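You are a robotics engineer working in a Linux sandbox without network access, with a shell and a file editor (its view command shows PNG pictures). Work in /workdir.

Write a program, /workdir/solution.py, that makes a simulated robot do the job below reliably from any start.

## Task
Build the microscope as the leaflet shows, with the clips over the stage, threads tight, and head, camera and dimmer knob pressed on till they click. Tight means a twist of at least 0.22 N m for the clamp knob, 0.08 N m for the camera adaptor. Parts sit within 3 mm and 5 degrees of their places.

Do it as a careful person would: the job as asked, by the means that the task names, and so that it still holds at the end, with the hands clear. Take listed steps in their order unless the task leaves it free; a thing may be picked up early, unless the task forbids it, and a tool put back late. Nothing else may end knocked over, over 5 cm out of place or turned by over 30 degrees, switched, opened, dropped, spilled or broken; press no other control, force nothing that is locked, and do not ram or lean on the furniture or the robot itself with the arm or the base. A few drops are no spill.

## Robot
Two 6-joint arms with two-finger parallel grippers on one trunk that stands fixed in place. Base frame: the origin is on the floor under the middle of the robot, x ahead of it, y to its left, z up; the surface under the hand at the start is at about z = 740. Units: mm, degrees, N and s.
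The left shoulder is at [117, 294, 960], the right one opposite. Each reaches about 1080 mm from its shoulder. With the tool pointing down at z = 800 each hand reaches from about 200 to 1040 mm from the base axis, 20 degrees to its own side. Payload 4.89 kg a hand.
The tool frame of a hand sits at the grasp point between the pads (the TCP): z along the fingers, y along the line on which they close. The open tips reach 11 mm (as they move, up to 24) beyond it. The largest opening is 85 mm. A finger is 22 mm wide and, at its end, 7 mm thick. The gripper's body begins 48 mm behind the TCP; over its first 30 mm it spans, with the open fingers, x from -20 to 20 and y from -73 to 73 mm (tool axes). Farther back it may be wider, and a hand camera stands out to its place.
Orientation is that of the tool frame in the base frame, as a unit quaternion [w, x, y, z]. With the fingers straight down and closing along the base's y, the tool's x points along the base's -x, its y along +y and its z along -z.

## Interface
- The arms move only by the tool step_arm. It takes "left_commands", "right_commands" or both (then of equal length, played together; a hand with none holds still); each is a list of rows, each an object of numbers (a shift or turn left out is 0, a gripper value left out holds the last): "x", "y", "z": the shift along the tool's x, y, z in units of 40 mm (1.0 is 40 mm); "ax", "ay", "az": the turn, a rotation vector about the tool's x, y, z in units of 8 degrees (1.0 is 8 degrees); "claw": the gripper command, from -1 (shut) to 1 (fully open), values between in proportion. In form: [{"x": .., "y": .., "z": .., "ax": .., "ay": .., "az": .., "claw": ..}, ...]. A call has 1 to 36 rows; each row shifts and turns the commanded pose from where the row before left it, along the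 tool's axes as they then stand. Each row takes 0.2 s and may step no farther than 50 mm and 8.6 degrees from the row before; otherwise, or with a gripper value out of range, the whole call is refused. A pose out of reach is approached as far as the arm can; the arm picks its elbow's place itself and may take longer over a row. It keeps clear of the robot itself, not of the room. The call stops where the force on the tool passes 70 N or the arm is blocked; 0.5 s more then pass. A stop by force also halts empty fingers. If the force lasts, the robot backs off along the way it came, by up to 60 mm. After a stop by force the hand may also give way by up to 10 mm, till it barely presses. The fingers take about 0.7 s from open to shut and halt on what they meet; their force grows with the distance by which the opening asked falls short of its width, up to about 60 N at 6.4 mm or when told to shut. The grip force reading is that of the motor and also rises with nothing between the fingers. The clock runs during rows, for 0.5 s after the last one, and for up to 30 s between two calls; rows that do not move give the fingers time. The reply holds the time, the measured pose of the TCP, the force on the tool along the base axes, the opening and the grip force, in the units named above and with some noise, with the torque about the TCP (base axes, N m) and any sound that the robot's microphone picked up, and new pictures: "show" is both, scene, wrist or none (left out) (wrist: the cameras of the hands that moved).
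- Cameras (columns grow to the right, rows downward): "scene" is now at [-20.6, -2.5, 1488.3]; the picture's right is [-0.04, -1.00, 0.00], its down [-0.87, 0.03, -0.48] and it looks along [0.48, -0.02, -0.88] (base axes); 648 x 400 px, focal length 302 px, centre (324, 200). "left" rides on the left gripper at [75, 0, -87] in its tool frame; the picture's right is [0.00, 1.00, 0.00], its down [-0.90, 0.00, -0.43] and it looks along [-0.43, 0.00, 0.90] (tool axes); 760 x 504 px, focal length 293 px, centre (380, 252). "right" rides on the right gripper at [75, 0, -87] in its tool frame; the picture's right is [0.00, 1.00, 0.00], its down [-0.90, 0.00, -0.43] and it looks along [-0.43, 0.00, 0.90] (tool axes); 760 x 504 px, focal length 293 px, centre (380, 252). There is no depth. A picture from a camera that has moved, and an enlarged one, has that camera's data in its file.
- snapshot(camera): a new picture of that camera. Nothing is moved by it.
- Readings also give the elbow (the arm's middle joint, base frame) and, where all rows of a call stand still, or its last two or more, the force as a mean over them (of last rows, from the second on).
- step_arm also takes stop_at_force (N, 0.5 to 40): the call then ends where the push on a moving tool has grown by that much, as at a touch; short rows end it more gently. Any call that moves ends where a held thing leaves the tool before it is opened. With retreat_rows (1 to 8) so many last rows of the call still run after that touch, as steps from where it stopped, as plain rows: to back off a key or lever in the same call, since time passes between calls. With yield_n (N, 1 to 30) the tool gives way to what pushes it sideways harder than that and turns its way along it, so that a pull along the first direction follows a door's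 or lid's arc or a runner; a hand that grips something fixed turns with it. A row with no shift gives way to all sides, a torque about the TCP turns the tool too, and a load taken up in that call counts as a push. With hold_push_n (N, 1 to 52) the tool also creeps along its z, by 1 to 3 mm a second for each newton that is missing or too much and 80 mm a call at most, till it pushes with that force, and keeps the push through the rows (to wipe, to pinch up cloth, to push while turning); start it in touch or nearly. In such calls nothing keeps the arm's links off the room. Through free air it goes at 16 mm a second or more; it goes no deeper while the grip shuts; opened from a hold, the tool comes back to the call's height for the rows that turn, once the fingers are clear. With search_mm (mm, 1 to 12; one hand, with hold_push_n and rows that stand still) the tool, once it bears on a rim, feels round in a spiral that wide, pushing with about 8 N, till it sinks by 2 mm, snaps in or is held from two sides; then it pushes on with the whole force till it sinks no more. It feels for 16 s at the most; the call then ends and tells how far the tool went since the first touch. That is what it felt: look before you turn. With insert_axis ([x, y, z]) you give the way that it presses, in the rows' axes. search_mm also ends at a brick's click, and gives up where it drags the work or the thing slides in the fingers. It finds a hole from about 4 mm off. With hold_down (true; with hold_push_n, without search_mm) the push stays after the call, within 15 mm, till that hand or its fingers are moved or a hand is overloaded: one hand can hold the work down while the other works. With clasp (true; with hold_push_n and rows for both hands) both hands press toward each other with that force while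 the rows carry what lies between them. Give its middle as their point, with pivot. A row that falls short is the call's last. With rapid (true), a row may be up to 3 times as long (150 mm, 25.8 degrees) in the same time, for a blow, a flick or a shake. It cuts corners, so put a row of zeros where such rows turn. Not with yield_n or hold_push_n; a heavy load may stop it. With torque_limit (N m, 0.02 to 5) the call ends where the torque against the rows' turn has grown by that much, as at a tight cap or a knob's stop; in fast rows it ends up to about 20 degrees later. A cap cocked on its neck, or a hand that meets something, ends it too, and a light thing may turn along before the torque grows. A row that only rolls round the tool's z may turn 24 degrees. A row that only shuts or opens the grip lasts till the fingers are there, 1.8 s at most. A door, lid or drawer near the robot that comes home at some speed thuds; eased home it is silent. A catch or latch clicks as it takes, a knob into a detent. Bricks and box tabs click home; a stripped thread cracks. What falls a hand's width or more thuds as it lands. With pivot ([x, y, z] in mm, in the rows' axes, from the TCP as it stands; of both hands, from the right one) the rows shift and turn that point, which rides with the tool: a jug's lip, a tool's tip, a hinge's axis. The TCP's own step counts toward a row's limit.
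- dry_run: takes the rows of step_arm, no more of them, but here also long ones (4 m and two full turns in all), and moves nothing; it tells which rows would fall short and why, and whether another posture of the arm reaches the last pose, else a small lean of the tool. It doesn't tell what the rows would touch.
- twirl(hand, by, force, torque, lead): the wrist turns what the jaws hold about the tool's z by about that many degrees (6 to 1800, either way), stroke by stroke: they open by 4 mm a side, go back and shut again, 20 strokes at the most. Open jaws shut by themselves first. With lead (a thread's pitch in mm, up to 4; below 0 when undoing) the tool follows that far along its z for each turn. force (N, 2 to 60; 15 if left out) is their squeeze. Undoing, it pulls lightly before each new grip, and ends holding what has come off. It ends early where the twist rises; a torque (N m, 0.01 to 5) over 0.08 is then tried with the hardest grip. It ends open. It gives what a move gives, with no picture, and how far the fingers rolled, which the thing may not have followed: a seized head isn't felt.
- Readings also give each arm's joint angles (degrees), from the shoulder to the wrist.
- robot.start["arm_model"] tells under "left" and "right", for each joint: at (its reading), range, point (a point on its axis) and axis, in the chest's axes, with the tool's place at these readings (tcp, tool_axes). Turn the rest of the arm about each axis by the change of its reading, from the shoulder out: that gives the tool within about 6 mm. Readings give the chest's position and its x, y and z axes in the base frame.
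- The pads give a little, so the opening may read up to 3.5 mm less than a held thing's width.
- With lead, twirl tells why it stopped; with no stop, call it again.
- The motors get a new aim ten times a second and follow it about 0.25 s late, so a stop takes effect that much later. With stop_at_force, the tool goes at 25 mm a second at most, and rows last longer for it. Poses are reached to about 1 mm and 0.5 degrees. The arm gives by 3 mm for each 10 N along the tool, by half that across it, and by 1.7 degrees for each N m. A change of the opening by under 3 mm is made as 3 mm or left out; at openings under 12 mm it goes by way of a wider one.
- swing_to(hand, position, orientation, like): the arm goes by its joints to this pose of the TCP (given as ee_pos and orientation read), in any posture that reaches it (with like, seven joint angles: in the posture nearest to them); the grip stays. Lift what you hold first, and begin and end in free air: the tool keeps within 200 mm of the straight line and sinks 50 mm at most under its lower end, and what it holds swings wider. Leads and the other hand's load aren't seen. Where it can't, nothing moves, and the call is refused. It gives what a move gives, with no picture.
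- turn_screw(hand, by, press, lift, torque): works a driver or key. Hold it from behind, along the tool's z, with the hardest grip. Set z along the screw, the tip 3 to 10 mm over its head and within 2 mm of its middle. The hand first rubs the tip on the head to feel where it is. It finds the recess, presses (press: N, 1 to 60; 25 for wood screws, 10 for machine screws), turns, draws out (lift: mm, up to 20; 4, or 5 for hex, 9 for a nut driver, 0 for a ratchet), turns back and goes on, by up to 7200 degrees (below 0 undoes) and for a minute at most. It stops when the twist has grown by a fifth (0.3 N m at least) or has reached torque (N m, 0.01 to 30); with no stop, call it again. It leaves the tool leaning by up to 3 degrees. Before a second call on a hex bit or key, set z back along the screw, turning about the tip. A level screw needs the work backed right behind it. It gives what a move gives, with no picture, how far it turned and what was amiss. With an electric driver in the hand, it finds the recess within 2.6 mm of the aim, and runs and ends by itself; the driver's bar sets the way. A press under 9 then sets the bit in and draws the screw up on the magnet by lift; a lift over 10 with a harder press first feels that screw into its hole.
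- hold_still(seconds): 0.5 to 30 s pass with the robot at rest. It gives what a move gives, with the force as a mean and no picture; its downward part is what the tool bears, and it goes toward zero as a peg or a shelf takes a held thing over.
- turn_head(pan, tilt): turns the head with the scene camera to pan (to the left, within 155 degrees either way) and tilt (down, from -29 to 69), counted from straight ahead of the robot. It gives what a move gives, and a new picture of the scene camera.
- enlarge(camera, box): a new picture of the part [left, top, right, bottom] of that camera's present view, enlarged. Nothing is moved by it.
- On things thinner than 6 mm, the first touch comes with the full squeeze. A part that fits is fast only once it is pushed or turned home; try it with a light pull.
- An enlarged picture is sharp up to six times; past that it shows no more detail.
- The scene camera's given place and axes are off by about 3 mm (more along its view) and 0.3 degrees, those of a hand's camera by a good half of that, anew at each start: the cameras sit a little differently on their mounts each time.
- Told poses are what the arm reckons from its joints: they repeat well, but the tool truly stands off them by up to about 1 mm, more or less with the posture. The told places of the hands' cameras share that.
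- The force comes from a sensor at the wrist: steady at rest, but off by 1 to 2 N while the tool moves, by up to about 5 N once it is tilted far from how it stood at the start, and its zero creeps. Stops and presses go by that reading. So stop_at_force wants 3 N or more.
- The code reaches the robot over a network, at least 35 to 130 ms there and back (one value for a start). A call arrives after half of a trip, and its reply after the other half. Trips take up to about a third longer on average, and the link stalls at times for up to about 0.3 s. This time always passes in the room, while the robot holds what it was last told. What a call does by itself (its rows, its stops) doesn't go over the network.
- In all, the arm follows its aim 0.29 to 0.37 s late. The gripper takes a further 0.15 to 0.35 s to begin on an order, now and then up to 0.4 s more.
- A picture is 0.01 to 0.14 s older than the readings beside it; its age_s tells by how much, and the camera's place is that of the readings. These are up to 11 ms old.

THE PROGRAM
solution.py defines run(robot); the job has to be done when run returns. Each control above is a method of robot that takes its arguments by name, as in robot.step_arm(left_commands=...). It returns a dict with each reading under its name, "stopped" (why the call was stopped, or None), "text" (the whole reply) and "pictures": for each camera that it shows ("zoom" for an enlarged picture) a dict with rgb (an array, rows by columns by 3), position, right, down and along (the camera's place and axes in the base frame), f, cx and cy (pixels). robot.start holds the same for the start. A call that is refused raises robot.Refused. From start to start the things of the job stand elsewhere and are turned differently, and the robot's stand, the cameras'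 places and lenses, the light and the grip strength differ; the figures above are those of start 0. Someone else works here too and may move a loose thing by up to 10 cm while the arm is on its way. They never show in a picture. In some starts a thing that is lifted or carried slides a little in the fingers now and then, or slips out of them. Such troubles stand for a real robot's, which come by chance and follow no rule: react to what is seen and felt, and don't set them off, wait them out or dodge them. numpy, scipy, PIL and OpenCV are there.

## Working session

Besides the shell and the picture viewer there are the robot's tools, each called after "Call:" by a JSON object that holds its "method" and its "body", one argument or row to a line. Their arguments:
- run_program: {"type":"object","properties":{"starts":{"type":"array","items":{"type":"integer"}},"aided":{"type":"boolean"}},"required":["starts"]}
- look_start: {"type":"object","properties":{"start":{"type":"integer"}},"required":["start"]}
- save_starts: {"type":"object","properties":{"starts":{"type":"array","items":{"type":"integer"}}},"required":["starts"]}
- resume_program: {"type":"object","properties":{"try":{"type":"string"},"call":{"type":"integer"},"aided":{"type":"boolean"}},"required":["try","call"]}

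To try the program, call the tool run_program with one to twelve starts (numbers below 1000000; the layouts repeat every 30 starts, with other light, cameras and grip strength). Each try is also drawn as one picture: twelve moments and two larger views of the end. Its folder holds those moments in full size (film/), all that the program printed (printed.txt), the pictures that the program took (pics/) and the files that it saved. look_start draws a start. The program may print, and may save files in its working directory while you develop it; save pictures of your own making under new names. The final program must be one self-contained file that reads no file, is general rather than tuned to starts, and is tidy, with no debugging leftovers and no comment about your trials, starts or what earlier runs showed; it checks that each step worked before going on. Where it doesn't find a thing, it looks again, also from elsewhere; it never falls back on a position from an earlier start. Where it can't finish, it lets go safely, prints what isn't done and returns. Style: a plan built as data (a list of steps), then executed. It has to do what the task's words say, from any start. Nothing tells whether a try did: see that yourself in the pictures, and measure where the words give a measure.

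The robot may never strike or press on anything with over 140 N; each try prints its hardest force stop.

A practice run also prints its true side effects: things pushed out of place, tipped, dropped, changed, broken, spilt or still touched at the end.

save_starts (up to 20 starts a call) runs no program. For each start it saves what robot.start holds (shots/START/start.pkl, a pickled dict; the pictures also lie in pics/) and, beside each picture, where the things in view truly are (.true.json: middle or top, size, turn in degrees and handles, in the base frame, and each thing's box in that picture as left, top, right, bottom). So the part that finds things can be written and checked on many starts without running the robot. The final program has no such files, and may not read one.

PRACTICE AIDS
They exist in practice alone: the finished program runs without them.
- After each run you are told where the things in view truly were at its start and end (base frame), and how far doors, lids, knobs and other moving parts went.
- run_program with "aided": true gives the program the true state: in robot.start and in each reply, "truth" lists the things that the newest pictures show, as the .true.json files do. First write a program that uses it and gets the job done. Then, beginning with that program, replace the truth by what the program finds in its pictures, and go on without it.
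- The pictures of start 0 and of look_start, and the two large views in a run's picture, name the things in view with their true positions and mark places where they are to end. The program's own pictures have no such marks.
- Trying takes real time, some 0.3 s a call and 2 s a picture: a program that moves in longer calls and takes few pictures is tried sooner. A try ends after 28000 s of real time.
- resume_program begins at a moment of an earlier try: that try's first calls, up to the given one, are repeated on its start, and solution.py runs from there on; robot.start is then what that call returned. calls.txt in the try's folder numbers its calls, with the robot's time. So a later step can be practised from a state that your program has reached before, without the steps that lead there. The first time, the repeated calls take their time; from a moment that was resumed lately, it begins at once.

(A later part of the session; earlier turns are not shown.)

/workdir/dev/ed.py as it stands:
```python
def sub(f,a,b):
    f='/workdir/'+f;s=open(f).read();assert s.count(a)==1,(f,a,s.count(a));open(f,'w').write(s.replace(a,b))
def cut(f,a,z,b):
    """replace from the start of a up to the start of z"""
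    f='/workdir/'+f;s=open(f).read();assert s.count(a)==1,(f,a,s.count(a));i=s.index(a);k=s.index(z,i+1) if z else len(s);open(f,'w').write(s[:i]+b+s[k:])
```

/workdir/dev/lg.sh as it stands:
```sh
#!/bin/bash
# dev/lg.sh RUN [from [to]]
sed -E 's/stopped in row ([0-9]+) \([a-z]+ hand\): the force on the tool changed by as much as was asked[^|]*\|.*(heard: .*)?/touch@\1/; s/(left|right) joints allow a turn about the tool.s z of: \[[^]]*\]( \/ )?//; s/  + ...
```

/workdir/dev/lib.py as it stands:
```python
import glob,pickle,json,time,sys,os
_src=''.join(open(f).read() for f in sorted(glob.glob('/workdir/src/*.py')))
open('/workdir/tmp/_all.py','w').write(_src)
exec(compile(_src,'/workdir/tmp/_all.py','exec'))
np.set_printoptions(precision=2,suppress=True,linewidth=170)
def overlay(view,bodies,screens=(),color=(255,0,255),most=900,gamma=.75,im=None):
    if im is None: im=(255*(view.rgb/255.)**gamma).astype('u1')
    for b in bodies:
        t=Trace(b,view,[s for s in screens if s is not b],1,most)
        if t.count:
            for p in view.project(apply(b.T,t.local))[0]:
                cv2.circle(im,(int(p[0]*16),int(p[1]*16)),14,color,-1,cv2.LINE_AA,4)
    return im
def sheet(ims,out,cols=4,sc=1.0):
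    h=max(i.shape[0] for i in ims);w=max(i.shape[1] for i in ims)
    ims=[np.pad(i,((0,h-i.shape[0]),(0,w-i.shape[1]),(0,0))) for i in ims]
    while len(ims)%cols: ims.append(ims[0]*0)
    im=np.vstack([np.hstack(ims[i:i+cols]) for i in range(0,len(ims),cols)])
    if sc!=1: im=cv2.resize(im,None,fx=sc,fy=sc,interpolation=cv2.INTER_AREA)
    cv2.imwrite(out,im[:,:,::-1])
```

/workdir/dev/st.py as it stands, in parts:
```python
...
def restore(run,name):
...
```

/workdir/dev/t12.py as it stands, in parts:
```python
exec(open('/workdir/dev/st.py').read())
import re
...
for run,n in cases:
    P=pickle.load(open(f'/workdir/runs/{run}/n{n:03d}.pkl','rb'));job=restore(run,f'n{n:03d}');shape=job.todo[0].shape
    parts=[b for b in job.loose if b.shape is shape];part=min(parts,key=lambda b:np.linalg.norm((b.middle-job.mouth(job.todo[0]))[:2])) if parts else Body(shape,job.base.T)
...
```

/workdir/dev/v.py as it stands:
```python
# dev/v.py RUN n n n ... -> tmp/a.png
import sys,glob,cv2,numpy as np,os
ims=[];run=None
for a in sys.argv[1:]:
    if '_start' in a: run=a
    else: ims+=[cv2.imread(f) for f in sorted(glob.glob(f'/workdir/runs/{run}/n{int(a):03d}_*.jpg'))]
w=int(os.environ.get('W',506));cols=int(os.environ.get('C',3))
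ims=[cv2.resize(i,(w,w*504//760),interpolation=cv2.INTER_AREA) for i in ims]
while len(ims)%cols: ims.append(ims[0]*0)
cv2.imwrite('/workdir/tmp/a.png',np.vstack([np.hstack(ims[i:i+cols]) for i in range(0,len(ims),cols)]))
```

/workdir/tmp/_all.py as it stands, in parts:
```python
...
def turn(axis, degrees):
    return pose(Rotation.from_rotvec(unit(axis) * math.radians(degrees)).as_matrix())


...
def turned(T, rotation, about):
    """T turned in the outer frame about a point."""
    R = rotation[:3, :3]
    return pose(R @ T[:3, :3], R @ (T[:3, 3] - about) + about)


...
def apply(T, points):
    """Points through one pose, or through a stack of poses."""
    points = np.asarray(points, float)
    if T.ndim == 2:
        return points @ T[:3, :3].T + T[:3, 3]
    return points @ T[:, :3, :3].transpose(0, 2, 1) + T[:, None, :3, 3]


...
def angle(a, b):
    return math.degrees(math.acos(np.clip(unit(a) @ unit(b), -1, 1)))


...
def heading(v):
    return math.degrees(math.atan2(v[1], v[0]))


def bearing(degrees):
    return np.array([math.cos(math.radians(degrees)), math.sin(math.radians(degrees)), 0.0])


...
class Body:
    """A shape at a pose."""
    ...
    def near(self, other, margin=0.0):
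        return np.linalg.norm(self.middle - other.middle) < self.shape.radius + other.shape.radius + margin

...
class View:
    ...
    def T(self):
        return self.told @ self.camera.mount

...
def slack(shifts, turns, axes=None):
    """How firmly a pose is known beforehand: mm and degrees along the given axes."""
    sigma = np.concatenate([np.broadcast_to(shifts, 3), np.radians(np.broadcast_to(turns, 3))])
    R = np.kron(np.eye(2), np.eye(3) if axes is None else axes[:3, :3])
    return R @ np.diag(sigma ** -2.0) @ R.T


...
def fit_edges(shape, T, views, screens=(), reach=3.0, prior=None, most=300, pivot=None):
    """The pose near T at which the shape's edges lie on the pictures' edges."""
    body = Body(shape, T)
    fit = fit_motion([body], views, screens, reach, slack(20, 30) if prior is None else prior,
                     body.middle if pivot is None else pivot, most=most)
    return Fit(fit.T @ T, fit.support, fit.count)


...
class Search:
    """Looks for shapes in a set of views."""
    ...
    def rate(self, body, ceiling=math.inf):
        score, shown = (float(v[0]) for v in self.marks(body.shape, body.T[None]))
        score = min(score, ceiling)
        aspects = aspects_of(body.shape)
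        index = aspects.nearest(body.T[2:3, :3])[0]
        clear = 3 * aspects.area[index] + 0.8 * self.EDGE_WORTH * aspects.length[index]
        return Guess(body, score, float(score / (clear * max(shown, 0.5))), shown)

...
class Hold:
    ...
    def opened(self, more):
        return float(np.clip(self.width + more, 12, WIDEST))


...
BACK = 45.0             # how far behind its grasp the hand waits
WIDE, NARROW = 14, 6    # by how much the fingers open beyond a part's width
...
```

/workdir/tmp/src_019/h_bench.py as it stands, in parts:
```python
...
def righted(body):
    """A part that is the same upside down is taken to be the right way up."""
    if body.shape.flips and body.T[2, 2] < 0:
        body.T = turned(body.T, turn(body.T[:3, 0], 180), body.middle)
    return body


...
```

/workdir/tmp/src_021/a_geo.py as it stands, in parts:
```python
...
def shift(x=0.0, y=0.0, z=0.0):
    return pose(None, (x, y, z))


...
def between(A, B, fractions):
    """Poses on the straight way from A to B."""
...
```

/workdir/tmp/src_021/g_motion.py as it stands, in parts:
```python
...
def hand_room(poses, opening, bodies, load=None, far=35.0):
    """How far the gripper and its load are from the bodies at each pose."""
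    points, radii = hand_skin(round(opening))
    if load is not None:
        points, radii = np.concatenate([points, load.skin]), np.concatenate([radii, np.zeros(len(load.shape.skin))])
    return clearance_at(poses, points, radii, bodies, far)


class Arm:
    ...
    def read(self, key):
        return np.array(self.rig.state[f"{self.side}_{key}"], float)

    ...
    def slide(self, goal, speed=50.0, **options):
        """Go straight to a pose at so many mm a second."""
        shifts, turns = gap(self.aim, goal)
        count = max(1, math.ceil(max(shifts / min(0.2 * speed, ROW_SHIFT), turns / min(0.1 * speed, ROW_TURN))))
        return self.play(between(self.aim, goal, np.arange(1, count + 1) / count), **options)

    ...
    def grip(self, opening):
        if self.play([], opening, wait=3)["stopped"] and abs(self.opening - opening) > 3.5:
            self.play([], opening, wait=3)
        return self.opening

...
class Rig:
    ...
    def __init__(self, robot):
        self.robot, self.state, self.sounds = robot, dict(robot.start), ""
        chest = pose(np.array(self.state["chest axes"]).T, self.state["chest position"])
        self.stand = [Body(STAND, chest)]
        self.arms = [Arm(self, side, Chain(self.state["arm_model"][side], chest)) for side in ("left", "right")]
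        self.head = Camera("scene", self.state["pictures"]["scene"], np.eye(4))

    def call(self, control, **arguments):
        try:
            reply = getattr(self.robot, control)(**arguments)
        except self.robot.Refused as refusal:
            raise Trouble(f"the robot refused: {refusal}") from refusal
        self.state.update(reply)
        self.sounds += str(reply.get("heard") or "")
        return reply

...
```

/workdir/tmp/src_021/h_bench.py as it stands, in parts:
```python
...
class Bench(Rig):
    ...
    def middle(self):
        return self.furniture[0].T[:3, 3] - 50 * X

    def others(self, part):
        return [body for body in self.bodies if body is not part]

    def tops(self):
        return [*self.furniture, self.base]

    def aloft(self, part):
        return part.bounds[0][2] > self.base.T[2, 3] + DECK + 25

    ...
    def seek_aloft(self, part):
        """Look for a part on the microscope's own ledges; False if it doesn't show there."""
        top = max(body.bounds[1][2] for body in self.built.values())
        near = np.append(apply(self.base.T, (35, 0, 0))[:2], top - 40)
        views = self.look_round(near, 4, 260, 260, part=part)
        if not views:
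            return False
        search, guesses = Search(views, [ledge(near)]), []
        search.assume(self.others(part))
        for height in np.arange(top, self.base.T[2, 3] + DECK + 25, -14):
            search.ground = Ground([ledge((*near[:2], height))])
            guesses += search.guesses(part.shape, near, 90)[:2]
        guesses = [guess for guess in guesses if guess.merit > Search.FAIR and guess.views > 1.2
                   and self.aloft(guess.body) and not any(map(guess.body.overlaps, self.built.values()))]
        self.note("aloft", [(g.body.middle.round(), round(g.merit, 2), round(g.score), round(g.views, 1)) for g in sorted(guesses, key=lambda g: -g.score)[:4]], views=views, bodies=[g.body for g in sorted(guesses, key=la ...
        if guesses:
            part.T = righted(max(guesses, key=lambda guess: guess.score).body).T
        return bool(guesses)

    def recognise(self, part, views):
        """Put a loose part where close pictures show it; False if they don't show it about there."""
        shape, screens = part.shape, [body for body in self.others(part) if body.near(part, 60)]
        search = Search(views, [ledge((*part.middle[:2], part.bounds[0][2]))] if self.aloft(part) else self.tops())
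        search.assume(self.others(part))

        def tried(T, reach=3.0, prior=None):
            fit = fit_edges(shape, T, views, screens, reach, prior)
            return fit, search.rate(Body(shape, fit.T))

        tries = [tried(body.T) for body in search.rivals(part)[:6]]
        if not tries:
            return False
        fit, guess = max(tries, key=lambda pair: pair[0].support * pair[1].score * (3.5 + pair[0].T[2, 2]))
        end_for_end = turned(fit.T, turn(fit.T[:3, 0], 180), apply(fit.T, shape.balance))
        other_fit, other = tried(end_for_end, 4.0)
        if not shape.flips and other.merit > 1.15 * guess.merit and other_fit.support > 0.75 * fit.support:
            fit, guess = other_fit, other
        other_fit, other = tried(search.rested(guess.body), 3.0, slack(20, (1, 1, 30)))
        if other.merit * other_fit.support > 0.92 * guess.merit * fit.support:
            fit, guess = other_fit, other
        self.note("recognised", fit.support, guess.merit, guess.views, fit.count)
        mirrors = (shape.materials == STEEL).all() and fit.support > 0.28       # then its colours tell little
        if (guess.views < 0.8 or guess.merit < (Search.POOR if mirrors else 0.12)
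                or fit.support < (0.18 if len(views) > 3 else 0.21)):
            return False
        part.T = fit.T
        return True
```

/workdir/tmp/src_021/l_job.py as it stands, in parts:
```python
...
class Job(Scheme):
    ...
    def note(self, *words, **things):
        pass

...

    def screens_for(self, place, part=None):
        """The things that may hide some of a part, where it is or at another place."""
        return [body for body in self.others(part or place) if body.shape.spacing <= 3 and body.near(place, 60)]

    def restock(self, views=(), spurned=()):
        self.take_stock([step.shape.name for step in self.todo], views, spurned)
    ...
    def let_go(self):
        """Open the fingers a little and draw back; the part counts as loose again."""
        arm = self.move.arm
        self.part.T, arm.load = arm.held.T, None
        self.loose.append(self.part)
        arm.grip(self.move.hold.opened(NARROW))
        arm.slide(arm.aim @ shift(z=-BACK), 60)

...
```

```bash
cd /workdir; cat > tmp/e1.py <<'E'
exec(open('/workdir/dev/ed.py').read())
sub('src/g_motion.py','abs(self.opening - opening) > 3.5','abs(self.opening - opening) > 2.5')
sub('src/g_motion.py','''        self.robot, self.state, self.sounds = robot, dict(robot.start), ""
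''','''        self.robot, self.state, self.sounds, self.thuds = robot, dict(robot.start), "", 0
''')
sub('src/g_motion.py','''        self.sounds += str(reply.get("heard") or "")
''','''        heard = str(reply.get("heard") or "")
        self.sounds += heard
        self.thuds += "thud" in heard
''')
cut('src/h_bench.py','''        guesses = [guess for guess in guesses if guess.merit > Search.FAIR and guess.views > 1.2''','''    def recognise''','''        guesses = [guess for guess in guesses if guess.merit > Search.POOR and guess.views > 1.2]
        fits = [fit_edges(part.shape, righted(guess.body).T, views, self.screens_for(guess.body, part), 4.0)
                for guess in sorted(guesses, key=lambda guess: -guess.score)[:8] if self.aloft(guess.body)]
        fits = [fit for fit in fits if fit.support > 0.25 and search.rate(Body(part.shape, fit.T)).merit > 0.12
                and not any(map(Body(part.shape, fit.T).overlaps, self.built.values()))]
        self.note("aloft", [(Body(part.shape, f.T).middle.round(), round(f.support, 2)) for f in fits[:4]], views=views, bodies=[Body(part.shape, f.T) for f in fits[:1]])
        if fits:
            part.T = max(fits, key=lambda fit: fit.support * fit.count).T
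        return bool(fits)

''')
sub('src/l_job.py','''    def screens_for(self, place, part=None):
        """The things that may hide some of a part, where it is or at another place."""
        return [body for body in self.others(part or place) if body.shape.spacing <= 3 and body.near(place, 60)]

''','')
sub('src/h_bench.py','''    def tops(self):''','''    def screens_for(self, place, part=None):
        """The things that may hide some of a part, where it is or at another place."""
        return [body for body in self.others(part or place) if body.shape.spacing <= 3 and body.near(place, 60)]

    def tops(self):''')
sub('src/l_job.py','''        """Open the fingers a little and draw back; the part counts as loose again."""''','''        """Open the fingers as far as there is room, and draw back; the part counts as loose again."""''')
sub('src/l_job.py','''        arm.grip(self.move.hold.opened(NARROW))
        arm.slide(arm.aim @ shift(z=-BACK), 60)''','''        way = between(arm.aim, arm.aim @ shift(z=-BACK), np.linspace(0, 1, 5))
        arm.grip(max(map(self.move.hold.opened, (NARROW, WIDE)),
                     key=lambda opening: hand_room(way, opening, self.others(self.part), far=4.0).min().round()
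                     + hand_room(way, opening, [self.part], far=6.0).min() / 12))
        arm.slide(arm.aim @ shift(z=-BACK), 60)''')
E
python tmp/e1.py; grep -n "def between" -A10 src/a_geo.py; grep -n "def hand_skin" -B2 -A16 src/d_arm.py; grep -n "def tip_reach" -A4 src/d_arm.py
```

```text
112:def between(A, B, fractions):
113-    """Poses on the straight way from A to B."""
114-    s = np.asarray(fractions, float)[:, None]
115-    out = np.tile(np.eye(4), (len(s), 1, 1))
116-    out[:, :3, 3] = A[:3, 3] + s * (B[:3, 3] - A[:3, 3])
117-    way = rotvec(A[:3, :3].T @ B[:3, :3])
118-    out[:, :3, :3] = A[:3, :3] @ Rotation.from_rotvec(s * way, degrees=True).as_matrix()
119-    return out
120-
38-
39-@cache
40:def hand_skin(opening):
41-    """Points on the gripper, and how far clear of things each is to stay."""
42-    parts = hand_parts(opening)
43-    return (np.concatenate([part.skin for part in parts]),
44-            np.concatenate([np.full(len(part.shape.skin), 0.0 if part.shape is FINGER else 3.0) for part in parts]))
45-
46-
47-# ---------------------------------------------------------------------------
48-# An arm's joints and links
49-# ---------------------------------------------------------------------------
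50-
51-class Chain:
52-    """The six joints of an arm, from the robot's own account of them."""
53-    FOLDED = 146.0      # the elbow's angle beyond which the arm comes too near itself
54-
55-    def __init__(self, model, chest):
56-        self.moving = [i for i, axis in enumerate(model["axis"]) if any(axis)]
22:def tip_reach(opening):
23-    """How far beyond the TCP the finger tips are."""
24-    return math.sqrt(57.5 ** 2 - (opening / 2 - 5.7) ** 2) - 33.0
25-
26-
```

```bash
cd /workdir; bash dev/lg.sh 021_start75 | awk '/^== 18 /,/^== 19/' | grep -v "track\|line up" | cut -c1-220; echo; echo "all checks w/ truth tilt>3 :"; grep -H " check " runs/01[6-9]*/log.txt runs/021*/log.txt | awk '{for(i=1;i<=NF;i++) if($i=="tilt" && $(i+2)+0>3) print}' | sed -E 's/runs\///; s/\/log.txt://; s/ +/ /g' | cut -c1-200 | grep -v start71
```

```text
== 18 left eye cup call 746 t 1831 real 3924
 1851s recognised 0.55 0.57 3.00 768
 1851s inspect True [ 464.4 -298.9 755.4] 25.80 ERR [-0.6 0.7 0.5] tilt 26 26 [96]
 1851s move right w 35 open 49.00 cost 6.29 slants [26. 0.] tip [0. 0. 6.1] cam -81 to [478. 60. 973.] 0
 1863s hover 0.56 [-0.27 0.06 -0.14] 0.26 ERR [-0.9 0.8 0.4] tilt 26 26 [97]
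 1868s grip 28.10 35 8.2 [ 0.5 -0.2 -0.1]
 1881s load [0.49, 0.53, 0.18, 0.52, 0.14, 0.18, 0.52, 0.14, 0.14, 0.12, 0.11, 0.14] 460 [-1.61 0.8 0.11] [0.37 0.07 0.14] ERR [-1.3 1.6 -0.5] tilt 0 0 PRIOR [ 0.3 0.8 -0.7] [98]
 1887s touch 8.60 8.70 [-1. 0.6 -0.8]
 # 771 step_arm 10 3 | the right tool went since the first touch: [-1.1, -1.0, -5.5] / stopped in row 3 (right hand): it sank and bears again, or is held from two sides; the commanded pose is now the measured one
 1893s searched 2.71 [-0.8 0.5 -0.1]
 1895s down 2.70 [-0.4 0.4 0.9]
 # 773 step_arm 10 6 | the right tool went since the first touch: [0.9, 0.2, -4.6] / stopped in row 3 (right hand): the held thing left the tool; the commanded pose is now the measured one
 1906s TROUBLE the eye cup slipped out of the right hand
 1909s check [0.12, 0.14, 0.12] 509 [-0.16 0.23 1.87] [-0.08 0.29 0.03] lean 0.24 7.11 ERR [-0.6 3. -2.2] tilt 0 17 [99]
 1918s check [0.12, 0.16, 0.11] 275 [ 0.11 -0.25 4.28] [0.02 0.13 0. ] lean 0.23 6.18 ERR [-0.1 2.1 0.2] tilt 0 17 [100]
 1922s check [0.21, 0.18, 0.18] 212 [-0.53 -0.27 -0.34] [ 0.18 -0.32 -0. ] lean 0.45 6.54 ERR [-1.6 2.2 -4.4] tilt 0 17 [101]
 1922s colours 0.35 0.49
 1931s pressed 8.20 [-0.7 0.2 -0.1]
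 1935s check [0.28, 0.17, 0.11] 246 [-0.66 -0.39 -2.62] [ 0.15 -0.27 -0.02] lean 0.29 3.17 ERR [-1.5 2.4 -6.7] tilt 0 16 [102]
 1935s colours 0.07 -2.62
 1939s check [0.12, 0.18, 0.11] 274 [ 0.01 -0.12 4.22] [ 0. 0.01 -0. ] lean 0.26 6.00 ERR [-0.5 2. 0.2] tilt 0 16 [103]
 1943s check [0.23, 0.2, 0.19] 212 [-0.39 -0.14 -0.95] [ 0.03 -0.23 -0.01] lean 0.44 6.37 ERR [-1.4 2. -5. ] tilt 0 16 [104]
 1943s colours 0.33 0.32
 1953s pressed 7.21 [-1.3 1.4 0. ]
 1957s check [0.21, 0.23, 0.12] 270 [-0.98 -0.09 1.15] [ 0.09 -0.39 0.02] lean 0.42 7.77 ERR [-1.6 2.7 -2.9] tilt 0 14 [105]
 1957s colours 0.39 2.87
 1966s pressed 6.82 [-1. 0.6 0.4]
 1969s check [0.29, 0.26, 0.13] 269 [-1.09 -0.21 0.43] [ 0.2 -0.44 -0.01] lean 0.48 8.35 ERR [-1.9 2.7 -3.6] tilt 0 13 [106]
 1969s colours 0.38 3.07
 1969s move left w 35 open 49.00 cost 5.24 slants [8. 0.] tip [0. 0. 5.1] cam 175 to [477. 61. 973.] 0
 1978s hover 0.13 [ 0.09 -0.21 0. ] 0.08 ERR [-1.8 0.2 -1.1] tilt 8 13 [107]
 1983s grip 35.30 35 38.2 [-1.1 -0.1 0.3]
 1991s load [0.32, 0.37, 0.37, 0.37, 0.15, 0.26, 0.37, 0.2, 0.14, 0.1, 0.08, 0.08] 466 [ 2.22 -0.26 0.21] [-0.11 -0.55 -0. ] ERR [-0. -0.6 -1.1] tilt 1 4 PRIOR [-2.2 -0.3 -1.3] [108]
 1997s touch 0.10 8.70 [-1.1 0.5 3.6]
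 1999s down -0.11 [ 0. 0.1 -0.2]
 2002s check [0.58, 0.3, 0.09] 459 [ 0.37 0.46 -0.45] [-0.17 -0.19 -0.11] lean 0.58 0.22 ERR [ 0.1 -1.1 -0.5] tilt 0 0 [109]
 2002s colours 0.36 -0.45
 2021s review [0.45 0.44 0.09 0.08] 1.14 [110]
 2036s review [0.41 0.41 0.01 0. ] 1.72 [111]
== 19 right eye cup call 849 t 2036 real 4424

all checks w/ truth tilt>3 :
016_start12 1844s check [0.09, 0.11, 0.08] 531 [-0.15 0.03 3.62] [-0.03 -0.06 -0. ] lean 0.15 7.03 ERR [ 0.5 -3.1 0.2] tilt 0 21 [99]
016_start12 1852s check [0.14, 0.15, 0.17] 245 [ 0.41 -0.16 9.27] [ 0.23 0.26 -0. ] lean 0.31 6.81 ERR [-0.2 -3. 5.8] tilt 0 21 [100]
018_start33 1908s check [0.21, 0.28, 0.09] 512 [1.66 0.24 1.98] [-0.2 1.56 -0. ] lean 0.55 7.88 ERR [ 1.6 1.3 -0.5] tilt 2 8 [114]
018_start33 1922s check [0.32, 0.32, 0.11] 514 [1.25 0.48 0.91] [-0.88 1.55 -0.01] lean 0.57 6.80 ERR [ 1.7 0.7 -0.6] tilt 2 7 [115]
018_start44 1800s check [0.12, 0.11, 0.09] 526 [ 0.44 -0.01 1.92] [-0.09 0.24 0.02] lean 0.15 4.49 ERR [-3.5 -1.1 -1.7] tilt 0 29 [100]
018_start44 1810s check [0.09, 0.1, 0.08] 290 [-0. 0.09 0.67] [-0.09 0.06 -0. ] lean 0.11 5.12 ERR [-4.5 -0.6 -2.9] tilt 0 29 [101]
018_start44 1814s check [0.11, 0.1, 0.11] 247 [ 0.24 -0.07 0.38] [ 0.02 0.07 -0.01] lean 0.16 5.24 ERR [-4.3 -1.2 -3.2] tilt 0 29 [102]
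018_start44 1814s check [0.12, 0.1, 0.1] 247 [ 0.29 -0.1 0.4 ] [ 0.01 0.07 -0.01] lean 0.15 5.55 ERR [-4.3 -1.2 -3.2] tilt 0 29 [103]
018_start44 1820s check [0.08, 0.1, 0.08] 288 [-0.13 0.09 5.31] [-0.01 -0.21 0. ] lean 0.11 4.03 ERR [-4.5 -0.6 1.7] tilt 0 29 [104]
018_start44 1824s check [0.11, 0.1, 0.11] 247 [0.11 0.1 0.48] [-0.04 0.06 0.01] lean 0.15 5.23 ERR [-4.4 -1.3 -3.1] tilt 0 29 [105]
018_start44 1824s check [0.11, 0.1, 0.1] 246 [ 0.24 -0.1 0.35] [ 0.02 0.07 -0.03] lean 0.17 5.62 ERR [-4.3 -1.5 -3.2] tilt 0 29 [106]
018_start44 1830s check [0.08, 0.09, 0.08] 288 [0.09 0.09 0.62] [-0.07 0. 0. ] lean 0.11 4.48 ERR [-4.3 -0.8 -3. ] tilt 0 29 [107]
018_start44 1833s check [0.12, 0.11, 0.11] 247 [0.17 0.09 0.43] [-0.05 0.05 0.02] lean 0.17 6.01 ERR [-4.4 -1.2 -3.1] tilt 0 29 [108]
018_start44 1833s check [0.12, 0.1, 0.11] 248 [ 0.29 -0.13 0.32] [0.03 0.09 0.04] lean 0.16 5.19 ERR [-4.3 -1.4 -3.3] tilt 0 29 [109]
018_start44 1839s check [0.08, 0.09, 0.09] 289 [0.14 0.09 5.06] [-0.06 -0.01 -0. ] lean 0.13 5.05 ERR [-4.3 -0.6 1.5] tilt 0 29 [110]
018_start44 1843s check [0.12, 0.1, 0.08] 247 [ 0.3 -0.15 0.31] [0.04 0.09 0.04] lean 0.16 5.36 ERR [-4.4 -1.5 -3.3] tilt 0 29 [111]
018_start44 1843s check [0.11, 0.1, 0.11] 247 [0.04 0.16 0.4 ] [-0.08 0.03 -0.03] lean 0.16 5.72 ERR [-4.6 -1.2 -3.2] tilt 0 29 [112]
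018_start44 1849s check [0.08, 0.08, 0.07] 287 [0.08 0.06 0.63] [ 0.02 -0.02 -0. ] lean 0.10 4.72 ERR [-4.3 -0.8 -3. ] tilt 0 29 [113]
018_start44 1853s check [0.12, 0.1, 0.1] 247 [ 0.32 -0.13 0.35] [0.05 0.11 0.03] lean 0.17 5.30 ERR [-4.1 -1.4 -3.2] tilt 0 29 [114]
018_start44 1853s check [0.11, 0.11, 0.1] 247 [0.11 0.08 0.51] [-0.03 0.05 -0.01] lean 0.16 5.36 ERR [-4.4 -1.2 -3.1] tilt 0 29 [115]
018_start44 1858s check [0.08, 0.09, 0.08] 288 [0.08 0.07 0.66] [-0.05 0.02 -0. ] lean 0.12 5.89 ERR [-4.4 -0.4 -2.9] tilt 0 29 [116]
018_start44 1862s check [0.1, 0.09, 0.1] 248 [0.2 0.02 0.35] [-0.02 0.1 -0. ] lean 0.15 5.83 ERR [-4.5 -1.2 -3.2] tilt 0 29 [117]
018_start44 1862s check [0.11, 0.1, 0.1] 247 [ 0.33 -0.07 0.41] [ 0.02 0.15 -0. ] lean 0.16 5.89 ERR [-4.4 -1.3 -3.2] tilt 0 29 [118]
018_start44 1868s check [0.08, 0.08, 0.07] 289 [0.07 0.06 0.59] [-0.08 0.04 0. ] lean 0.11 4.73 ERR [-4.4 -0.8 -3. ] tilt 0 29 [119]
018_start44 1871s check [0.1, 0.09, 0.08] 245 [ 0.17 0.08 -0.04] [-0.01 0.08 -0. ] lean 0.15 6.43 ERR [-5. -0.7 -3.6] tilt 0 29 [120]
018_start44 1871s check [0.1, 0.09, 0.09] 247 [ 0.18 -0.05 0.18] [ 0.02 0.08 -0. ] lean 0.15 5.63 ERR [-4.3 -1.4 -3.4] tilt 0 29 [121]
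018_start44 1877s check [0.09, 0.1, 0.08] 289 [-0.13 0.08 0.72] [-0.11 -0.07 -0. ] lean 0.11 4.90 ERR [-4.6 -0.6 -2.8] tilt 0 29 [122]
018_start44 1881s check [0.11, 0.09, 0.08] 247 [0.19 0.14 0.06] [-0.02 0.07 -0. ] lean 0.14 6.34 ERR [-5. -0.5 -3.5] tilt 0 29 [123]
018_start44 1881s check [0.1, 0.09, 0.1] 247 [ 0.23 -0.08 0.39] [ 0.03 0.11 -0. ] lean 0.16 5.14 ERR [-4.4 -1.3 -3.2] tilt 0 29 [124]
018_start44 1886s check [0.08, 0.1, 0.08] 290 [-0.07 0.09 5.12] [ 0.02 -0.14 0. ] lean 0.12 3.95 ERR [-4.5 -0.8 1.5] tilt 0 29 [125]
018_start44 1890s check [0.1, 0.09, 0.07] 247 [ 0.32 -0.07 0.38] [ 0.03 0.16 -0. ] lean 0.17 5.97 ERR [-4.5 -1.1 -3.2] tilt 0 29 [126]
018_start44 1890s check [0.1, 0.08, 0.07] 247 [ 0.13 0.12 -0.19] [-0.02 0.04 -0.01] lean 0.15 6.65 ERR [-5.3 -0.5 -3.8] tilt 0 29 [127]
018_start44 1895s check [0.08, 0.09, 0.09] 290 [0.02 0.04 0.7 ] [-0.03 0.02 0. ] lean 0.11 4.82 ERR [-4.5 -0.8 -2.9] tilt 0 29 [128]
018_start44 1898s check [0.11, 0.1, 0.1] 246 [0.21 0. 0.39] [-0.02 0.09 -0. ] lean 0.16 5.25 ERR [-4.4 -1.4 -3.2] tilt 0 29 [129]
018_start44 1898s check [0.1, 0.11, 0.07] 246 [ 0.24 -0. 0.3 ] [-0.01 0.11 0. ] lean 0.15 5.76 ERR [-4.6 -1.2 -3.3] tilt 0 29 [130]
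018_start44 1904s check [0.08, 0.1, 0.07] 289 [-0.06 0.12 5.16] [-0.02 -0.14 -0. ] lean 0.11 3.46 ERR [-4.6 -0.6 1.6] tilt 0 29 [131]
018_start44 1907s check [0.11, 0.1, 0.11] 247 [0.14 0.05 0.35] [-0.02 0.06 0. ] lean 0.16 5.67 ERR [-4.6 -1.2 -3.2] tilt 0 29 [132]
018_start44 1907s check [0.1, 0.09, 0.09] 247 [0.17 0.11 0.08] [0.01 0.05 0.01] lean 0.15 5.96 ERR [-5.1 -0.6 -3.5] tilt 0 29 [133]
018_start44 1913s check [0.08, 0.08, 0.08] 289 [0.08 0.05 0.65] [-0.03 0.06 0. ] lean 0.11 4.69 ERR [-4.4 -0.6 -2.9] tilt 0 29 [134]
018_start44 1916s check [0.11, 0.1, 0.1] 248 [0.22 0.03 0.31] [ 0. 0.09 -0. ] lean 0.16 5.90 ERR [-4.6 -1.4 -3.3] tilt 0 29 [135]
018_start44 1916s check [0.1, 0.09, 0.1] 246 [0.1 0.1 0.23] [-0.05 0.04 -0. ] lean 0.15 4.94 ERR [-4.7 -1.4 -3.3] tilt 0 29 [136]
018_start44 1922s check [0.08, 0.09, 0.08] 289 [-0.06 0.1 5.09] [-0.07 -0.13 0. ] lean 0.11 3.46 ERR [-4.7 -0.7 1.5] tilt 0 29 [137]
018_start44 1926s check [0.1, 0.1, 0.1] 247 [0.18 0.07 0.42] [-0.05 0.08 0.01] lean 0.16 5.76 ERR [-4.5 -1. -3.1] tilt 0 29 [138]
018_start44 1926s check [0.1, 0.09, 0.1] 248 [0.2 0.04 0.4 ] [-0. 0.08 0.01] lean 0.15 5.82 ERR [-4.4 -1.1 -3.2] tilt 0 29 [139]
018_start44 1931s check [0.08, 0.1, 0.08] 289 [-0.09 0.11 5.14] [-0.03 -0.17 0. ] lean 0.12 3.24 ERR [-4.5 -0.5 1.6] tilt 0 29 [140]
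018_start44 1934s check [0.1, 0.09, 0.08] 247 [0.26 0.02 0.34] [-0.01 0.15 0.01] lean 0.15 6.22 ERR [-4.7 -1.1 -3.2] tilt 0 29 [141]
018_start44 1934s check [0.1, 0.09, 0.07] 248 [0.18 0.04 0.18] [0. 0.08 0.01] lean 0.15 6.09 ERR [-4.9 -0.9 -3.4] tilt 0 29 [142]
018_start44 1940s check [0.08, 0.07, 0.08] 289 [0.11 0.06 0.61] [-0.04 0.03 0. ] lean 0.11 4.62 ERR [-4.5 -0.8 -2.9] tilt 0 29 [143]
018_start44 1944s check [0.11, 0.09, 0.1] 245 [0.09 0.11 0.3 ] [-0.03 0.06 0.01] lean 0.15 5.63 ERR [-4.6 -1. -3.3] tilt 0 29 [144]
019_start35 544s check [0.21, 0.21, 0.14, 0.13] 550 [-0.1 0.4 1.16] [-0.34 0.01 -4.06] lean 0.21 0.60 ERR [ 2.2 1.3 -13.5] tilt 0 180 yaw -175.10 [27]
019_start35 555s check [0.32, 0.17, 0.16, 0.14] 209 [-0.36 0.61 -1.7 ] [-0.67 -0.53 -8.35] lean 0.37 0.97 ERR [ 1.8 0.2 -16.3] tilt 1 180 yaw -179.30 [28]
019_start35 588s check [0.36, 0.29, 0.22, 0.13] 238 [-0.87 0.75 -0.35] [-0.66 -0.9 -3.29] lean 0.37 1.43 ERR [ 1.4 -2. -15. ] tilt 1 180 yaw 177.60 [32]
019_start35 613s check [0.17, 0.25, 0.17, 0.13] 277 [-0.58 0.27 2.23] [-0.16 -0.72 5.86] lean 0.25 1.45 ERR [ 1.6 -1.3 -12.4] tilt 1 180 yaw -176.60 [36]
019_start35 646s check [0.03, 0.04, 0.04, 0.05] 217 [ 0.11 -0.35 13.01] [ 0.32 0.1 -0.51] lean 0.14 4.59 ERR [-6.7 4.7 -1.6] tilt 0 180 yaw -147.70 [39]
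019_start35 650s check [0.03, 0.05, 0.05, 0.09] 306 [-0.02 -0.05 13.89] [-0.06 0.02 2.39] lean 0.10 4.39 ERR [-8.5 4.9 -0.8] tilt 0 180 yaw -145.00 [40]
019_start35 655s check [0.03, 0.03, 0.04, 0.03] 219 [-0.01 -0.01 9.45] [0.06 0.02 0.1 ] lean 0.06 2.73 ERR [-6. 4.7 -5.2] tilt 0 180 yaw -146.90 [41]
021_start75 1909s check [0.12, 0.14, 0.12] 509 [-0.16 0.23 1.87] [-0.08 0.29 0.03] lean 0.24 7.11 ERR [-0.6 3. -2.2] tilt 0 17 [99]
021_start75 1918s check [0.12, 0.16, 0.11] 275 [ 0.11 -0.25 4.28] [0.02 0.13 0. ] lean 0.23 6.18 ERR [-0.1 2.1 0.2] tilt 0 17 [100]
021_start75 1922s check [0.21, 0.18, 0.18] 212 [-0.53 -0.27 -0.34] [ 0.18 -0.32 -0. ] lean 0.45 6.54 ERR [-1.6 2.2 -4.4] tilt 0 17 [101]
021_start75 1935s check [0.28, 0.17, 0.11] 246 [-0.66 -0.39 -2.62] [ 0.15 -0.27 -0.02] lean 0.29 3.17 ERR [-1.5 2.4 -6.7] tilt 0 16 [102]
021_start75 1939s check [0.12, 0.18, 0.11] 274 [ 0.01 -0.12 4.22] [ 0. 0.01 -0. ] lean 0.26 6.00 ERR [-0.5 2. 0.2] tilt 0 16 [103]
021_start75 1943s check [0.23, 0.2, 0.19] 212 [-0.39 -0.14 -0.95] [ 0.03 -0.23 -0.01] lean 0.44 6.37 ERR [-1.4 2. -5. ] tilt 0 16 [104]
021_start75 1957s check [0.21, 0.23, 0.12] 270 [-0.98 -0.09 1.15] [ 0.09 -0.39 0.02] lean 0.42 7.77 ERR [-1.6 2.7 -2.9] tilt 0 14 [105]
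021_start75 1969s check [0.29, 0.26, 0.13] 269 [-1.09 -0.21 0.43] [ 0.2 -0.44 -0.01] lean 0.48 8.35 ERR [-1.9 2.7 -3.6] tilt 0 13 [106]
```

```bash
cd /workdir; cat > dev/t13.py <<'E'
exec(open('/workdir/dev/st.py').read())
import re
half=int(sys.argv[1]);cases=[]
for f in sorted(glob.glob('/workdir/runs/01[6-9]*/log.txt')+glob.glob('/workdir/runs/021*/log.txt')):
    run=f.split('/')[-2]
    for l in open(f):
        m=re.search(r' check .*tilt \d+ (\d+).*\[(\d+)\]$',l);m2=re.search(r' check .*\[(\d+)\]$',l)
        if m2: cases.append((run,int(m2.group(1)),int(m.group(1)) if m else -1))
cases=[c for c in cases if not(c[0]=='018_start44' and c[1]>105) and c[2]<90]
sel=[c for i,c in enumerate(cases) if c[2]>3 or i%3==0 or c[0]>'021']
for run,n,tt in sel[half::2]:
    try: job=restore(run,f'n{n:03d}')
    except Exception as e: continue
    step=job.todo[0];shape=step.shape
    if job.noted[0].shape is not shape: continue
    T0=job.noted[0].T;screens=job.noted[1:];views=job.views;joint=(step.axis,0,0);seat=job.seat(step);pivot=apply(seat,joint)
    seat=turned(seat,turn(Z,heading(T0[:3,0])-heading(seat[:3,0])),pivot);sup=max(job.words[1]);old=job.words[6],job.words[7]
    t0=time.process_time()
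    fits=[fit_edges(shape,turned(shift(z=min(step.depth/2,4))@seat,turn(bearing(a),16),pivot),views,screens,4.0,slack((1.5,1.5,2),(6,6,1.5)),pivot=pivot) for a in range(0,360,60)]
    f=max(fits,key=lambda f:f.support)
    print(run,n,shape.name.replace(' ','_'),'true',tt,'v',len(views),'up',round(sup,2),'old',round(old[0],2),round(old[1]),'new',round(f.support,2),round(angle(f.T[:3,2],Z)),'h',round(apply(f.T,joint)[2]-pivot[2],1),f'{time.process_time()-t0:.1f}',flush=True)
E
(OMP_NUM_THREADS=1 timeout 560 python dev/t13.py 0 > tmp/o1.txt 2>&1 & OMP_NUM_THREADS=1 timeout 560 python dev/t13.py 1 > tmp/o2.txt 2>&1; wait); cat tmp/o1.txt tmp/o2.txt | wc -l; echo tilted; cat tmp/o1.txt tmp/o2.txt | awk '$5>3' | sort | cut -c1-110; echo "false alarms"; cat tmp/o1.txt tmp/o2.txt | awk '$5<=3 && $14>1.05*$9 && $15>3' | sort
```

```text
354
tilted
016_start12 100 eye_cup true 21 v 1 up 0.17 old 0.31 7 new 0.65 20 h 4.2 0.2
016_start12 99 eye_cup true 21 v 2 up 0.11 old 0.15 7 new 0.52 21 h 3.8 0.3
018_start33 114 eye_cup true 8 v 2 up 0.28 old 0.55 8 new 0.56 8 h 1.8 0.2
018_start33 115 eye_cup true 7 v 2 up 0.32 old 0.57 7 new 0.57 7 h 1.1 0.2
018_start44 100 eye_cup true 29 v 2 up 0.12 old 0.15 4 new 0.44 28 h 3.7 0.2
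018_start44 101 eye_cup true 29 v 1 up 0.1 old 0.11 5 new 0.61 29 h 3.7 0.1
018_start44 102 eye_cup true 29 v 1 up 0.11 old 0.16 5 new 0.24 15 h 2.9 0.1
018_start44 103 eye_cup true 29 v 1 up 0.12 old 0.15 6 new 0.23 15 h 3.5 0.1
018_start44 104 eye_cup true 29 v 1 up 0.1 old 0.11 4 new 0.61 29 h 3.9 0.1
018_start44 105 eye_cup true 29 v 1 up 0.11 old 0.15 5 new 0.24 15 h 3.2 0.1
021_start71 121 eye_cup true 24 v 2 up 0.09 old 0.12 5 new 0.59 24 h 4.5 0.3
021_start71 122 eye_cup true 24 v 1 up 0.12 old 0.14 4 new 0.55 24 h 4.0 0.2
021_start71 123 eye_cup true 24 v 1 up 0.1 old 0.13 4 new 0.6 24 h 4.5 0.2
021_start71 132 eye_cup true 18 v 2 up 0.12 old 0.19 6 new 0.21 25 h 1.5 0.3
021_start71 133 eye_cup true 18 v 1 up 0.1 old 0.11 5 new 0.16 14 h 4.7 0.2
021_start71 134 eye_cup true 18 v 1 up 0.13 old 0.16 5 new 0.42 13 h 8.6 0.2
021_start71 138 eye_cup true 19 v 1 up 0.21 old 0.27 5 new 0.26 11 h 3.5 0.2
021_start71 139 eye_cup true 19 v 1 up 0.15 old 0.18 6 new 0.21 15 h 5.4 0.2
021_start71 140 eye_cup true 19 v 1 up 0.18 old 0.18 4 new 0.36 13 h 6.7 0.2
021_start71 145 eye_cup true 20 v 2 up 0.16 old 0.18 3 new 0.26 8 h 6.7 0.3
021_start71 146 eye_cup true 20 v 1 up 0.1 old 0.17 5 new 0.15 17 h 5.7 0.2
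021_start71 147 eye_cup true 20 v 1 up 0.16 old 0.28 5 new 0.47 11 h 8.6 0.2
021_start71 151 eye_cup true 20 v 1 up 0.13 old 0.14 4 new 0.17 16 h 3.6 0.2
021_start71 152 eye_cup true 20 v 1 up 0.08 old 0.11 5 new 0.16 18 h 5.5 0.2
021_start71 153 eye_cup true 20 v 1 up 0.2 old 0.28 6 new 0.46 12 h 8.0 0.2
021_start71 160 eye_cup true 20 v 2 up 0.17 old 0.18 3 new 0.15 15 h 4.8 0.3
021_start71 161 eye_cup true 20 v 1 up 0.26 old 0.49 6 new 0.49 12 h 8.8 0.2
021_start75 100 eye_cup true 17 v 1 up 0.16 old 0.23 6 new 0.62 17 h 4.1 0.2
021_start75 101 eye_cup true 17 v 1 up 0.21 old 0.45 7 new 0.62 16 h 4.2 0.2
021_start75 102 eye_cup true 16 v 1 up 0.28 old 0.29 3 new 0.62 16 h 4.5 0.2
021_start75 103 eye_cup true 16 v 1 up 0.18 old 0.26 6 new 0.63 16 h 3.9 0.2
021_start75 104 eye_cup true 16 v 1 up 0.23 old 0.44 6 new 0.63 15 h 4.4 0.2
021_start75 105 eye_cup true 14 v 1 up 0.23 old 0.42 8 new 0.64 14 h 4.6 0.2
021_start75 106 eye_cup true 13 v 1 up 0.29 old 0.48 8 new 0.66 13 h 4.4 0.2
021_start75 99 eye_cup true 17 v 2 up 0.14 old 0.24 7 new 0.48 18 h 3.8 0.3
false alarms
017_start17 35 short_spacer true 1 v 2 up 0.43 old 0.49 4 new 0.47 8 h 3.0 0.4
018_start33 35 short_spacer true 1 v 2 up 0.48 old 0.51 1 new 0.51 9 h 2.9 0.4
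019_start44 122 eye_cup true 1 v 1 up 0.12 old 0.16 5 new 0.21 16 h 5.1 0.2
021_start71 10 stage_plate true 0 v 1 up 0.35 old 0.37 4 new 0.44 17 h -0.6 0.2
021_start71 8 stage_plate true 0 v 1 up 0.36 old 0.44 2 new 0.46 4 h -2.4 0.2
021_start71 9 stage_plate true 0 v 1 up 0.12 old 0.3 5 new 0.23 14 h -2.3 0.2
021_start73 44 short_spacer true 1 v 2 up 0.49 old 0.53 2 new 0.53 8 h 2.7 0.5
```

```bash
cd /workdir; W=760 C=2 python dev/v.py 021_start75 98; grep -h " load " runs/01[7-9]*/log.txt runs/021*/log.txt -B0 >/dev/null; for r in runs/01[7-9]* runs/021*; do awk '/^== 18 /,/^end/' $r/log.txt | grep -E " grip | load |^ *[0-9]+s touch" | sed -E 's/^ [0-9]+s //; s/grip ([0-9.]+) 35 ([0-9.]+).*/\nG \1 \2/; s/load \[([0-9.]+),[^]]*\] [0-9]+ (\[[^]]*\]) \[[^]]*\] ERR (\[[^]]*\]) tilt ([0-9]+) ([0-9]+) PRIOR (\[[^]]*\]).*/sup \1 mv \2 ERR \3 t \4 \5 PRIOR \6/; s/touch ([0-9.-]+).*/touch \1/' | tr '\n' ' ' | sed 's/ G /\nG /g; s/  */ /g'; echo; done | grep sup | cut -c1-130
```

```text
G 29.40 3.5 sup 0.19 mv [ 0.01 -0. -0.36] ERR [-1. 0.2 0.1] t 0 1 PRIOR [-1. 0.2 0.5] touch 6.99 
G 30.40 3.4 sup 0.24 mv [-0.27 -0.01 -0.16] ERR [-1.9 0.2 -0.5] t 1 1 PRIOR [-1.6 0.2 -0.3] touch 6.93 
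G 30.40 4.0 sup 0.23 mv [ 0.03 -0.2 -0.1 ] ERR [-0.7 0.5 -0.8] t 0 0 PRIOR [-0.7 0.7 -0.7] touch 8.18 
G 29.60 5.3 sup 0.19 mv [-0.41 -0.25 -0.34] ERR [ 0.1 -0.4 -0.8] t 1 1 PRIOR [ 0.5 -0.1 -0.4] touch 8.01 
G 30.10 3.5 sup 0.22 mv [ 0.11 -0.08 -0.21] ERR [ 0.2 0.3 -0.7] t 1 1 PRIOR [ 0.1 0.4 -0.5] touch 6.83 
G 30.40 4.0 sup 0.22 mv [-0.06 -0.03 0.22] ERR [ 0.4 0.5 -0.2] t 1 1 PRIOR [ 0.5 0.5 -0.5] touch 6.19 
G 28.80 4.1 sup 0.18 mv [ 0.21 -0.07 0.88] ERR [ 1.1 -0.2 -0.2] t 0 1 PRIOR [ 0.9 -0.2 -1.1] touch 8.29 
G 29.20 6.2 sup 0.2 mv [ 0. -0. 0.17] ERR [ 0.7 0.6 -0.8] t 1 1 PRIOR [ 0.7 0.6 -1. ] touch 7.94 
G 30.00 6.7 sup 0.15 mv [-0.13 0.06 -0.08] ERR [ 0.4 -0.1 -0.2] t 0 1 PRIOR [ 0.6 -0.2 -0.1] touch 7.13 
G 30.00 4.1 sup 0.23 mv [-0.63 -0.16 -1.27] ERR [-0.6 -0.2 -0.5] t 0 0 PRIOR [-0. -0. 0.8] touch 7.68 
G 30.40 4.6 sup 0.2 mv [-0.14 0.51 0.22] ERR [-0.5 -0.3 -0.4] t 0 0 PRIOR [-0.4 -0.8 -0.6] touch 8.48 
G 30.40 5.3 sup 0.26 mv [ 0.06 0.02 -0.01] ERR [ 0. 0.3 -1.1] t 0 1 PRIOR [-0.1 0.3 -1.1] touch 7.26 
G 28.80 4.9 sup 0.24 mv [-0.43 0.07 -0.33] ERR [1.1 0.1 0.2] t 0 0 PRIOR [1.6 0. 0.6] touch 8.44 
G 30.10 4.5 sup 0.21 mv [ 0.1 0.01 -0.79] ERR [ 0.7 -0.1 -0.7] t 1 1 PRIOR [ 0.6 -0.2 0.1] touch 7.00 
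G 29.90 4.5 sup 0.26 mv [ 0.36 -0.06 -0.47] ERR [-0.3 0.3 -0.8] t 0 1 PRIOR [-0.7 0.3 -0.3] touch 7.34 
G 30.40 4.6 sup 0.12 mv [-1.12 -0.15 -2.37] ERR [-2.1 0.1 -2.9] t 1 1 PRIOR [-1. 0.2 -0.6] touch 4.73 
G 30.40 5.0 sup 0.52 mv [ 1.21 -0.44 -0.2 ] ERR [ 0.8 0.9 -0.5] t 1 0 PRIOR [-0.4 1.4 -0.3] touch 7.73 
G 30.40 5.5 sup 0.43 mv [ 0.59 -0.3 -0.05] ERR [ 1.8 1.5 -0.7] t 0 0 PRIOR [ 1.2 1.8 -0.6] touch 7.74 
G 30.00 4.6 sup 0.43 mv [-0.36 0.5 -0.16] ERR [-0.4 -0.1 -0.7] t 0 1 PRIOR [-0. -0.6 -0.5] touch 7.59 
G 28.50 7.4 sup 0.47 mv [ 0.61 -0.58 -0.46] ERR [-0.9 -1.9 -0.4] t 1 0 PRIOR [-1.6 -1.3 0.1] touch 8.75 
G 30.10 4.4 sup 0.41 mv [-0.33 0.18 0.2 ] ERR [-0.8 1.5 0.2] t 0 0 PRIOR [-0.4 1.3 0. ] touch 8.05 
G 30.10 4.5 sup 0.51 mv [ 0.49 0.48 -0.3 ] ERR [ 0.1 1.3 -0.1] t 0 0 PRIOR [-0.4 0.8 0.2] touch 7.32 
G 30.40 4.7 sup 0.51 mv [-0.17 -0.35 -0.42] ERR [-0.3 -0.1 -0.5] t 1 1 PRIOR [-0.1 0.3 -0.1] touch 7.57 
G 29.90 3.9 sup 0.47 mv [-0.25 0.06 -0.35] ERR [-1.7 0.5 -0.7] t 0 0 PRIOR [-1.5 0.4 -0.3] touch 6.31 
G 29.70 4.3 sup 0.49 mv [-0.5 0.99 -0.58] ERR [-1.6 1. -0.8] t 0 0 PRIOR [-1.1 -0. -0.3] touch 7.54 
G 30.40 4.1 sup 0.5 mv [-0.54 -0.32 0.1 ] ERR [-1.6 0.3 -0.1] t 0 1 PRIOR [-1.1 0.6 -0.2] touch 7.80 
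G 30.40 4.2 sup 0.49 mv [ 0.22 -0.89 0.53] ERR [ 0.1 -0.8 0.2] t 1 1 PRIOR [-0.1 0.1 -0.3] touch 7.44 
G 30.00 5.4 sup 0.59 mv [-0.13 0.17 -0.03] ERR [ 0.3 -0.9 0.3] t 0 1 PRIOR [ 0.4 -1.1 0.3] touch 7.91 
G 30.00 3.9 sup 0.43 mv [-0.45 0.24 -0.25] ERR [ 0. 0.7 -0.5] t 0 1 PRIOR [ 0.5 0.5 -0.3] touch 25.13 sup 0.1 mv [-1. -0.18 5.56] 
G 30.00 5.6 sup 0.44 mv [ 1.35 0.03 -0.96] ERR [ 1.5 -0. -0.6] t 0 0 PRIOR [ 0.1 -0.1 0.4] touch 13.17 
G 30.00 4.5 sup 0.48 mv [ 0.51 0.05 -0.85] ERR [ 0.8 0.2 -0.8] t 0 0 PRIOR [0.4 0.1 0. ] 
G 30.00 3.3 sup 0.42 mv [-0.24 0.26 -0.42] ERR [-0.3 0.2 -0.6] t 1 0 PRIOR [-0.1 -0.1 -0.2] touch 8.96 
G 30.00 5.5 sup 0.16 mv [ 0.8 -0.48 4.34] ERR [-0.7 1.4 -0.4] t 13 15 PRIOR [-1.2 1.4 -4.8] touch 16.29 
G 30.00 4.3 sup 0.56 mv [ 0.91 0.5 -0.14] ERR [ 1.4 1.1 -0.5] t 0 1 PRIOR [ 0.5 0.6 -0.3] touch 7.57 
G 29.50 3.7 sup 0.43 mv [-0.3 -0.28 -0.26] ERR [-0.3 -1.5 -0.9] t 0 0 PRIOR [ 0. -1.2 -0.7] touch 7.66 
G 30.00 4.0 sup 0.58 mv [ 0.43 -0.27 -0.43] ERR [-0.9 -1.7 -1.2] t 0 0 PRIOR [-1.3 -1.4 -0.7] touch 7.58 
G 28.10 8.2 sup 0.49 mv [-1.61 0.8 0.11] ERR [-1.3 1.6 -0.5] t 0 0 PRIOR [ 0.3 0.8 -0.7] touch 8.60 
G 35.30 38.2 sup 0.32 mv [ 2.22 -0.26 0.21] ERR [-0. -0.6 -1.1] t 1 4 PRIOR [-2.2 -0.3 -1.3] touch 0.10 
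G 30.10 4.3 sup 0.48 mv [-0.38 -0.03 -0.75] ERR [-0.9 -1.6 -0.3] t 1 2 PRIOR [-0.4 -1.6 0.5] touch 7.36 
G 30.40 4.5 sup 0.49 mv [ 0.2 0.22 -0.41] ERR [-0.5 1.2 -0.7] t 1 1 PRIOR [-0.7 1. -0.3] touch 7.07 
G 30.00 4.5 sup 0.47 mv [-0.03 0.96 -0.23] ERR [-1.4 0.5 -0.8] t 0 1 PRIOR [-1.4 -0.4 -0.6] touch 7.70 
G 29.10 4.9 sup 0.49 mv [-0.58 -0.32 -0.86] ERR [-1.4 0.1 -1.1] t 0 1 PRIOR [-0.8 0.4 -0.2] touch 6.95 
G 30.00 4.4 sup 0.44 mv [ 0.36 0.75 -0.49] ERR [-0.9 0.5 -0.2] t 1 1 PRIOR [-1.3 -0.3 0.2] touch 7.30 
```

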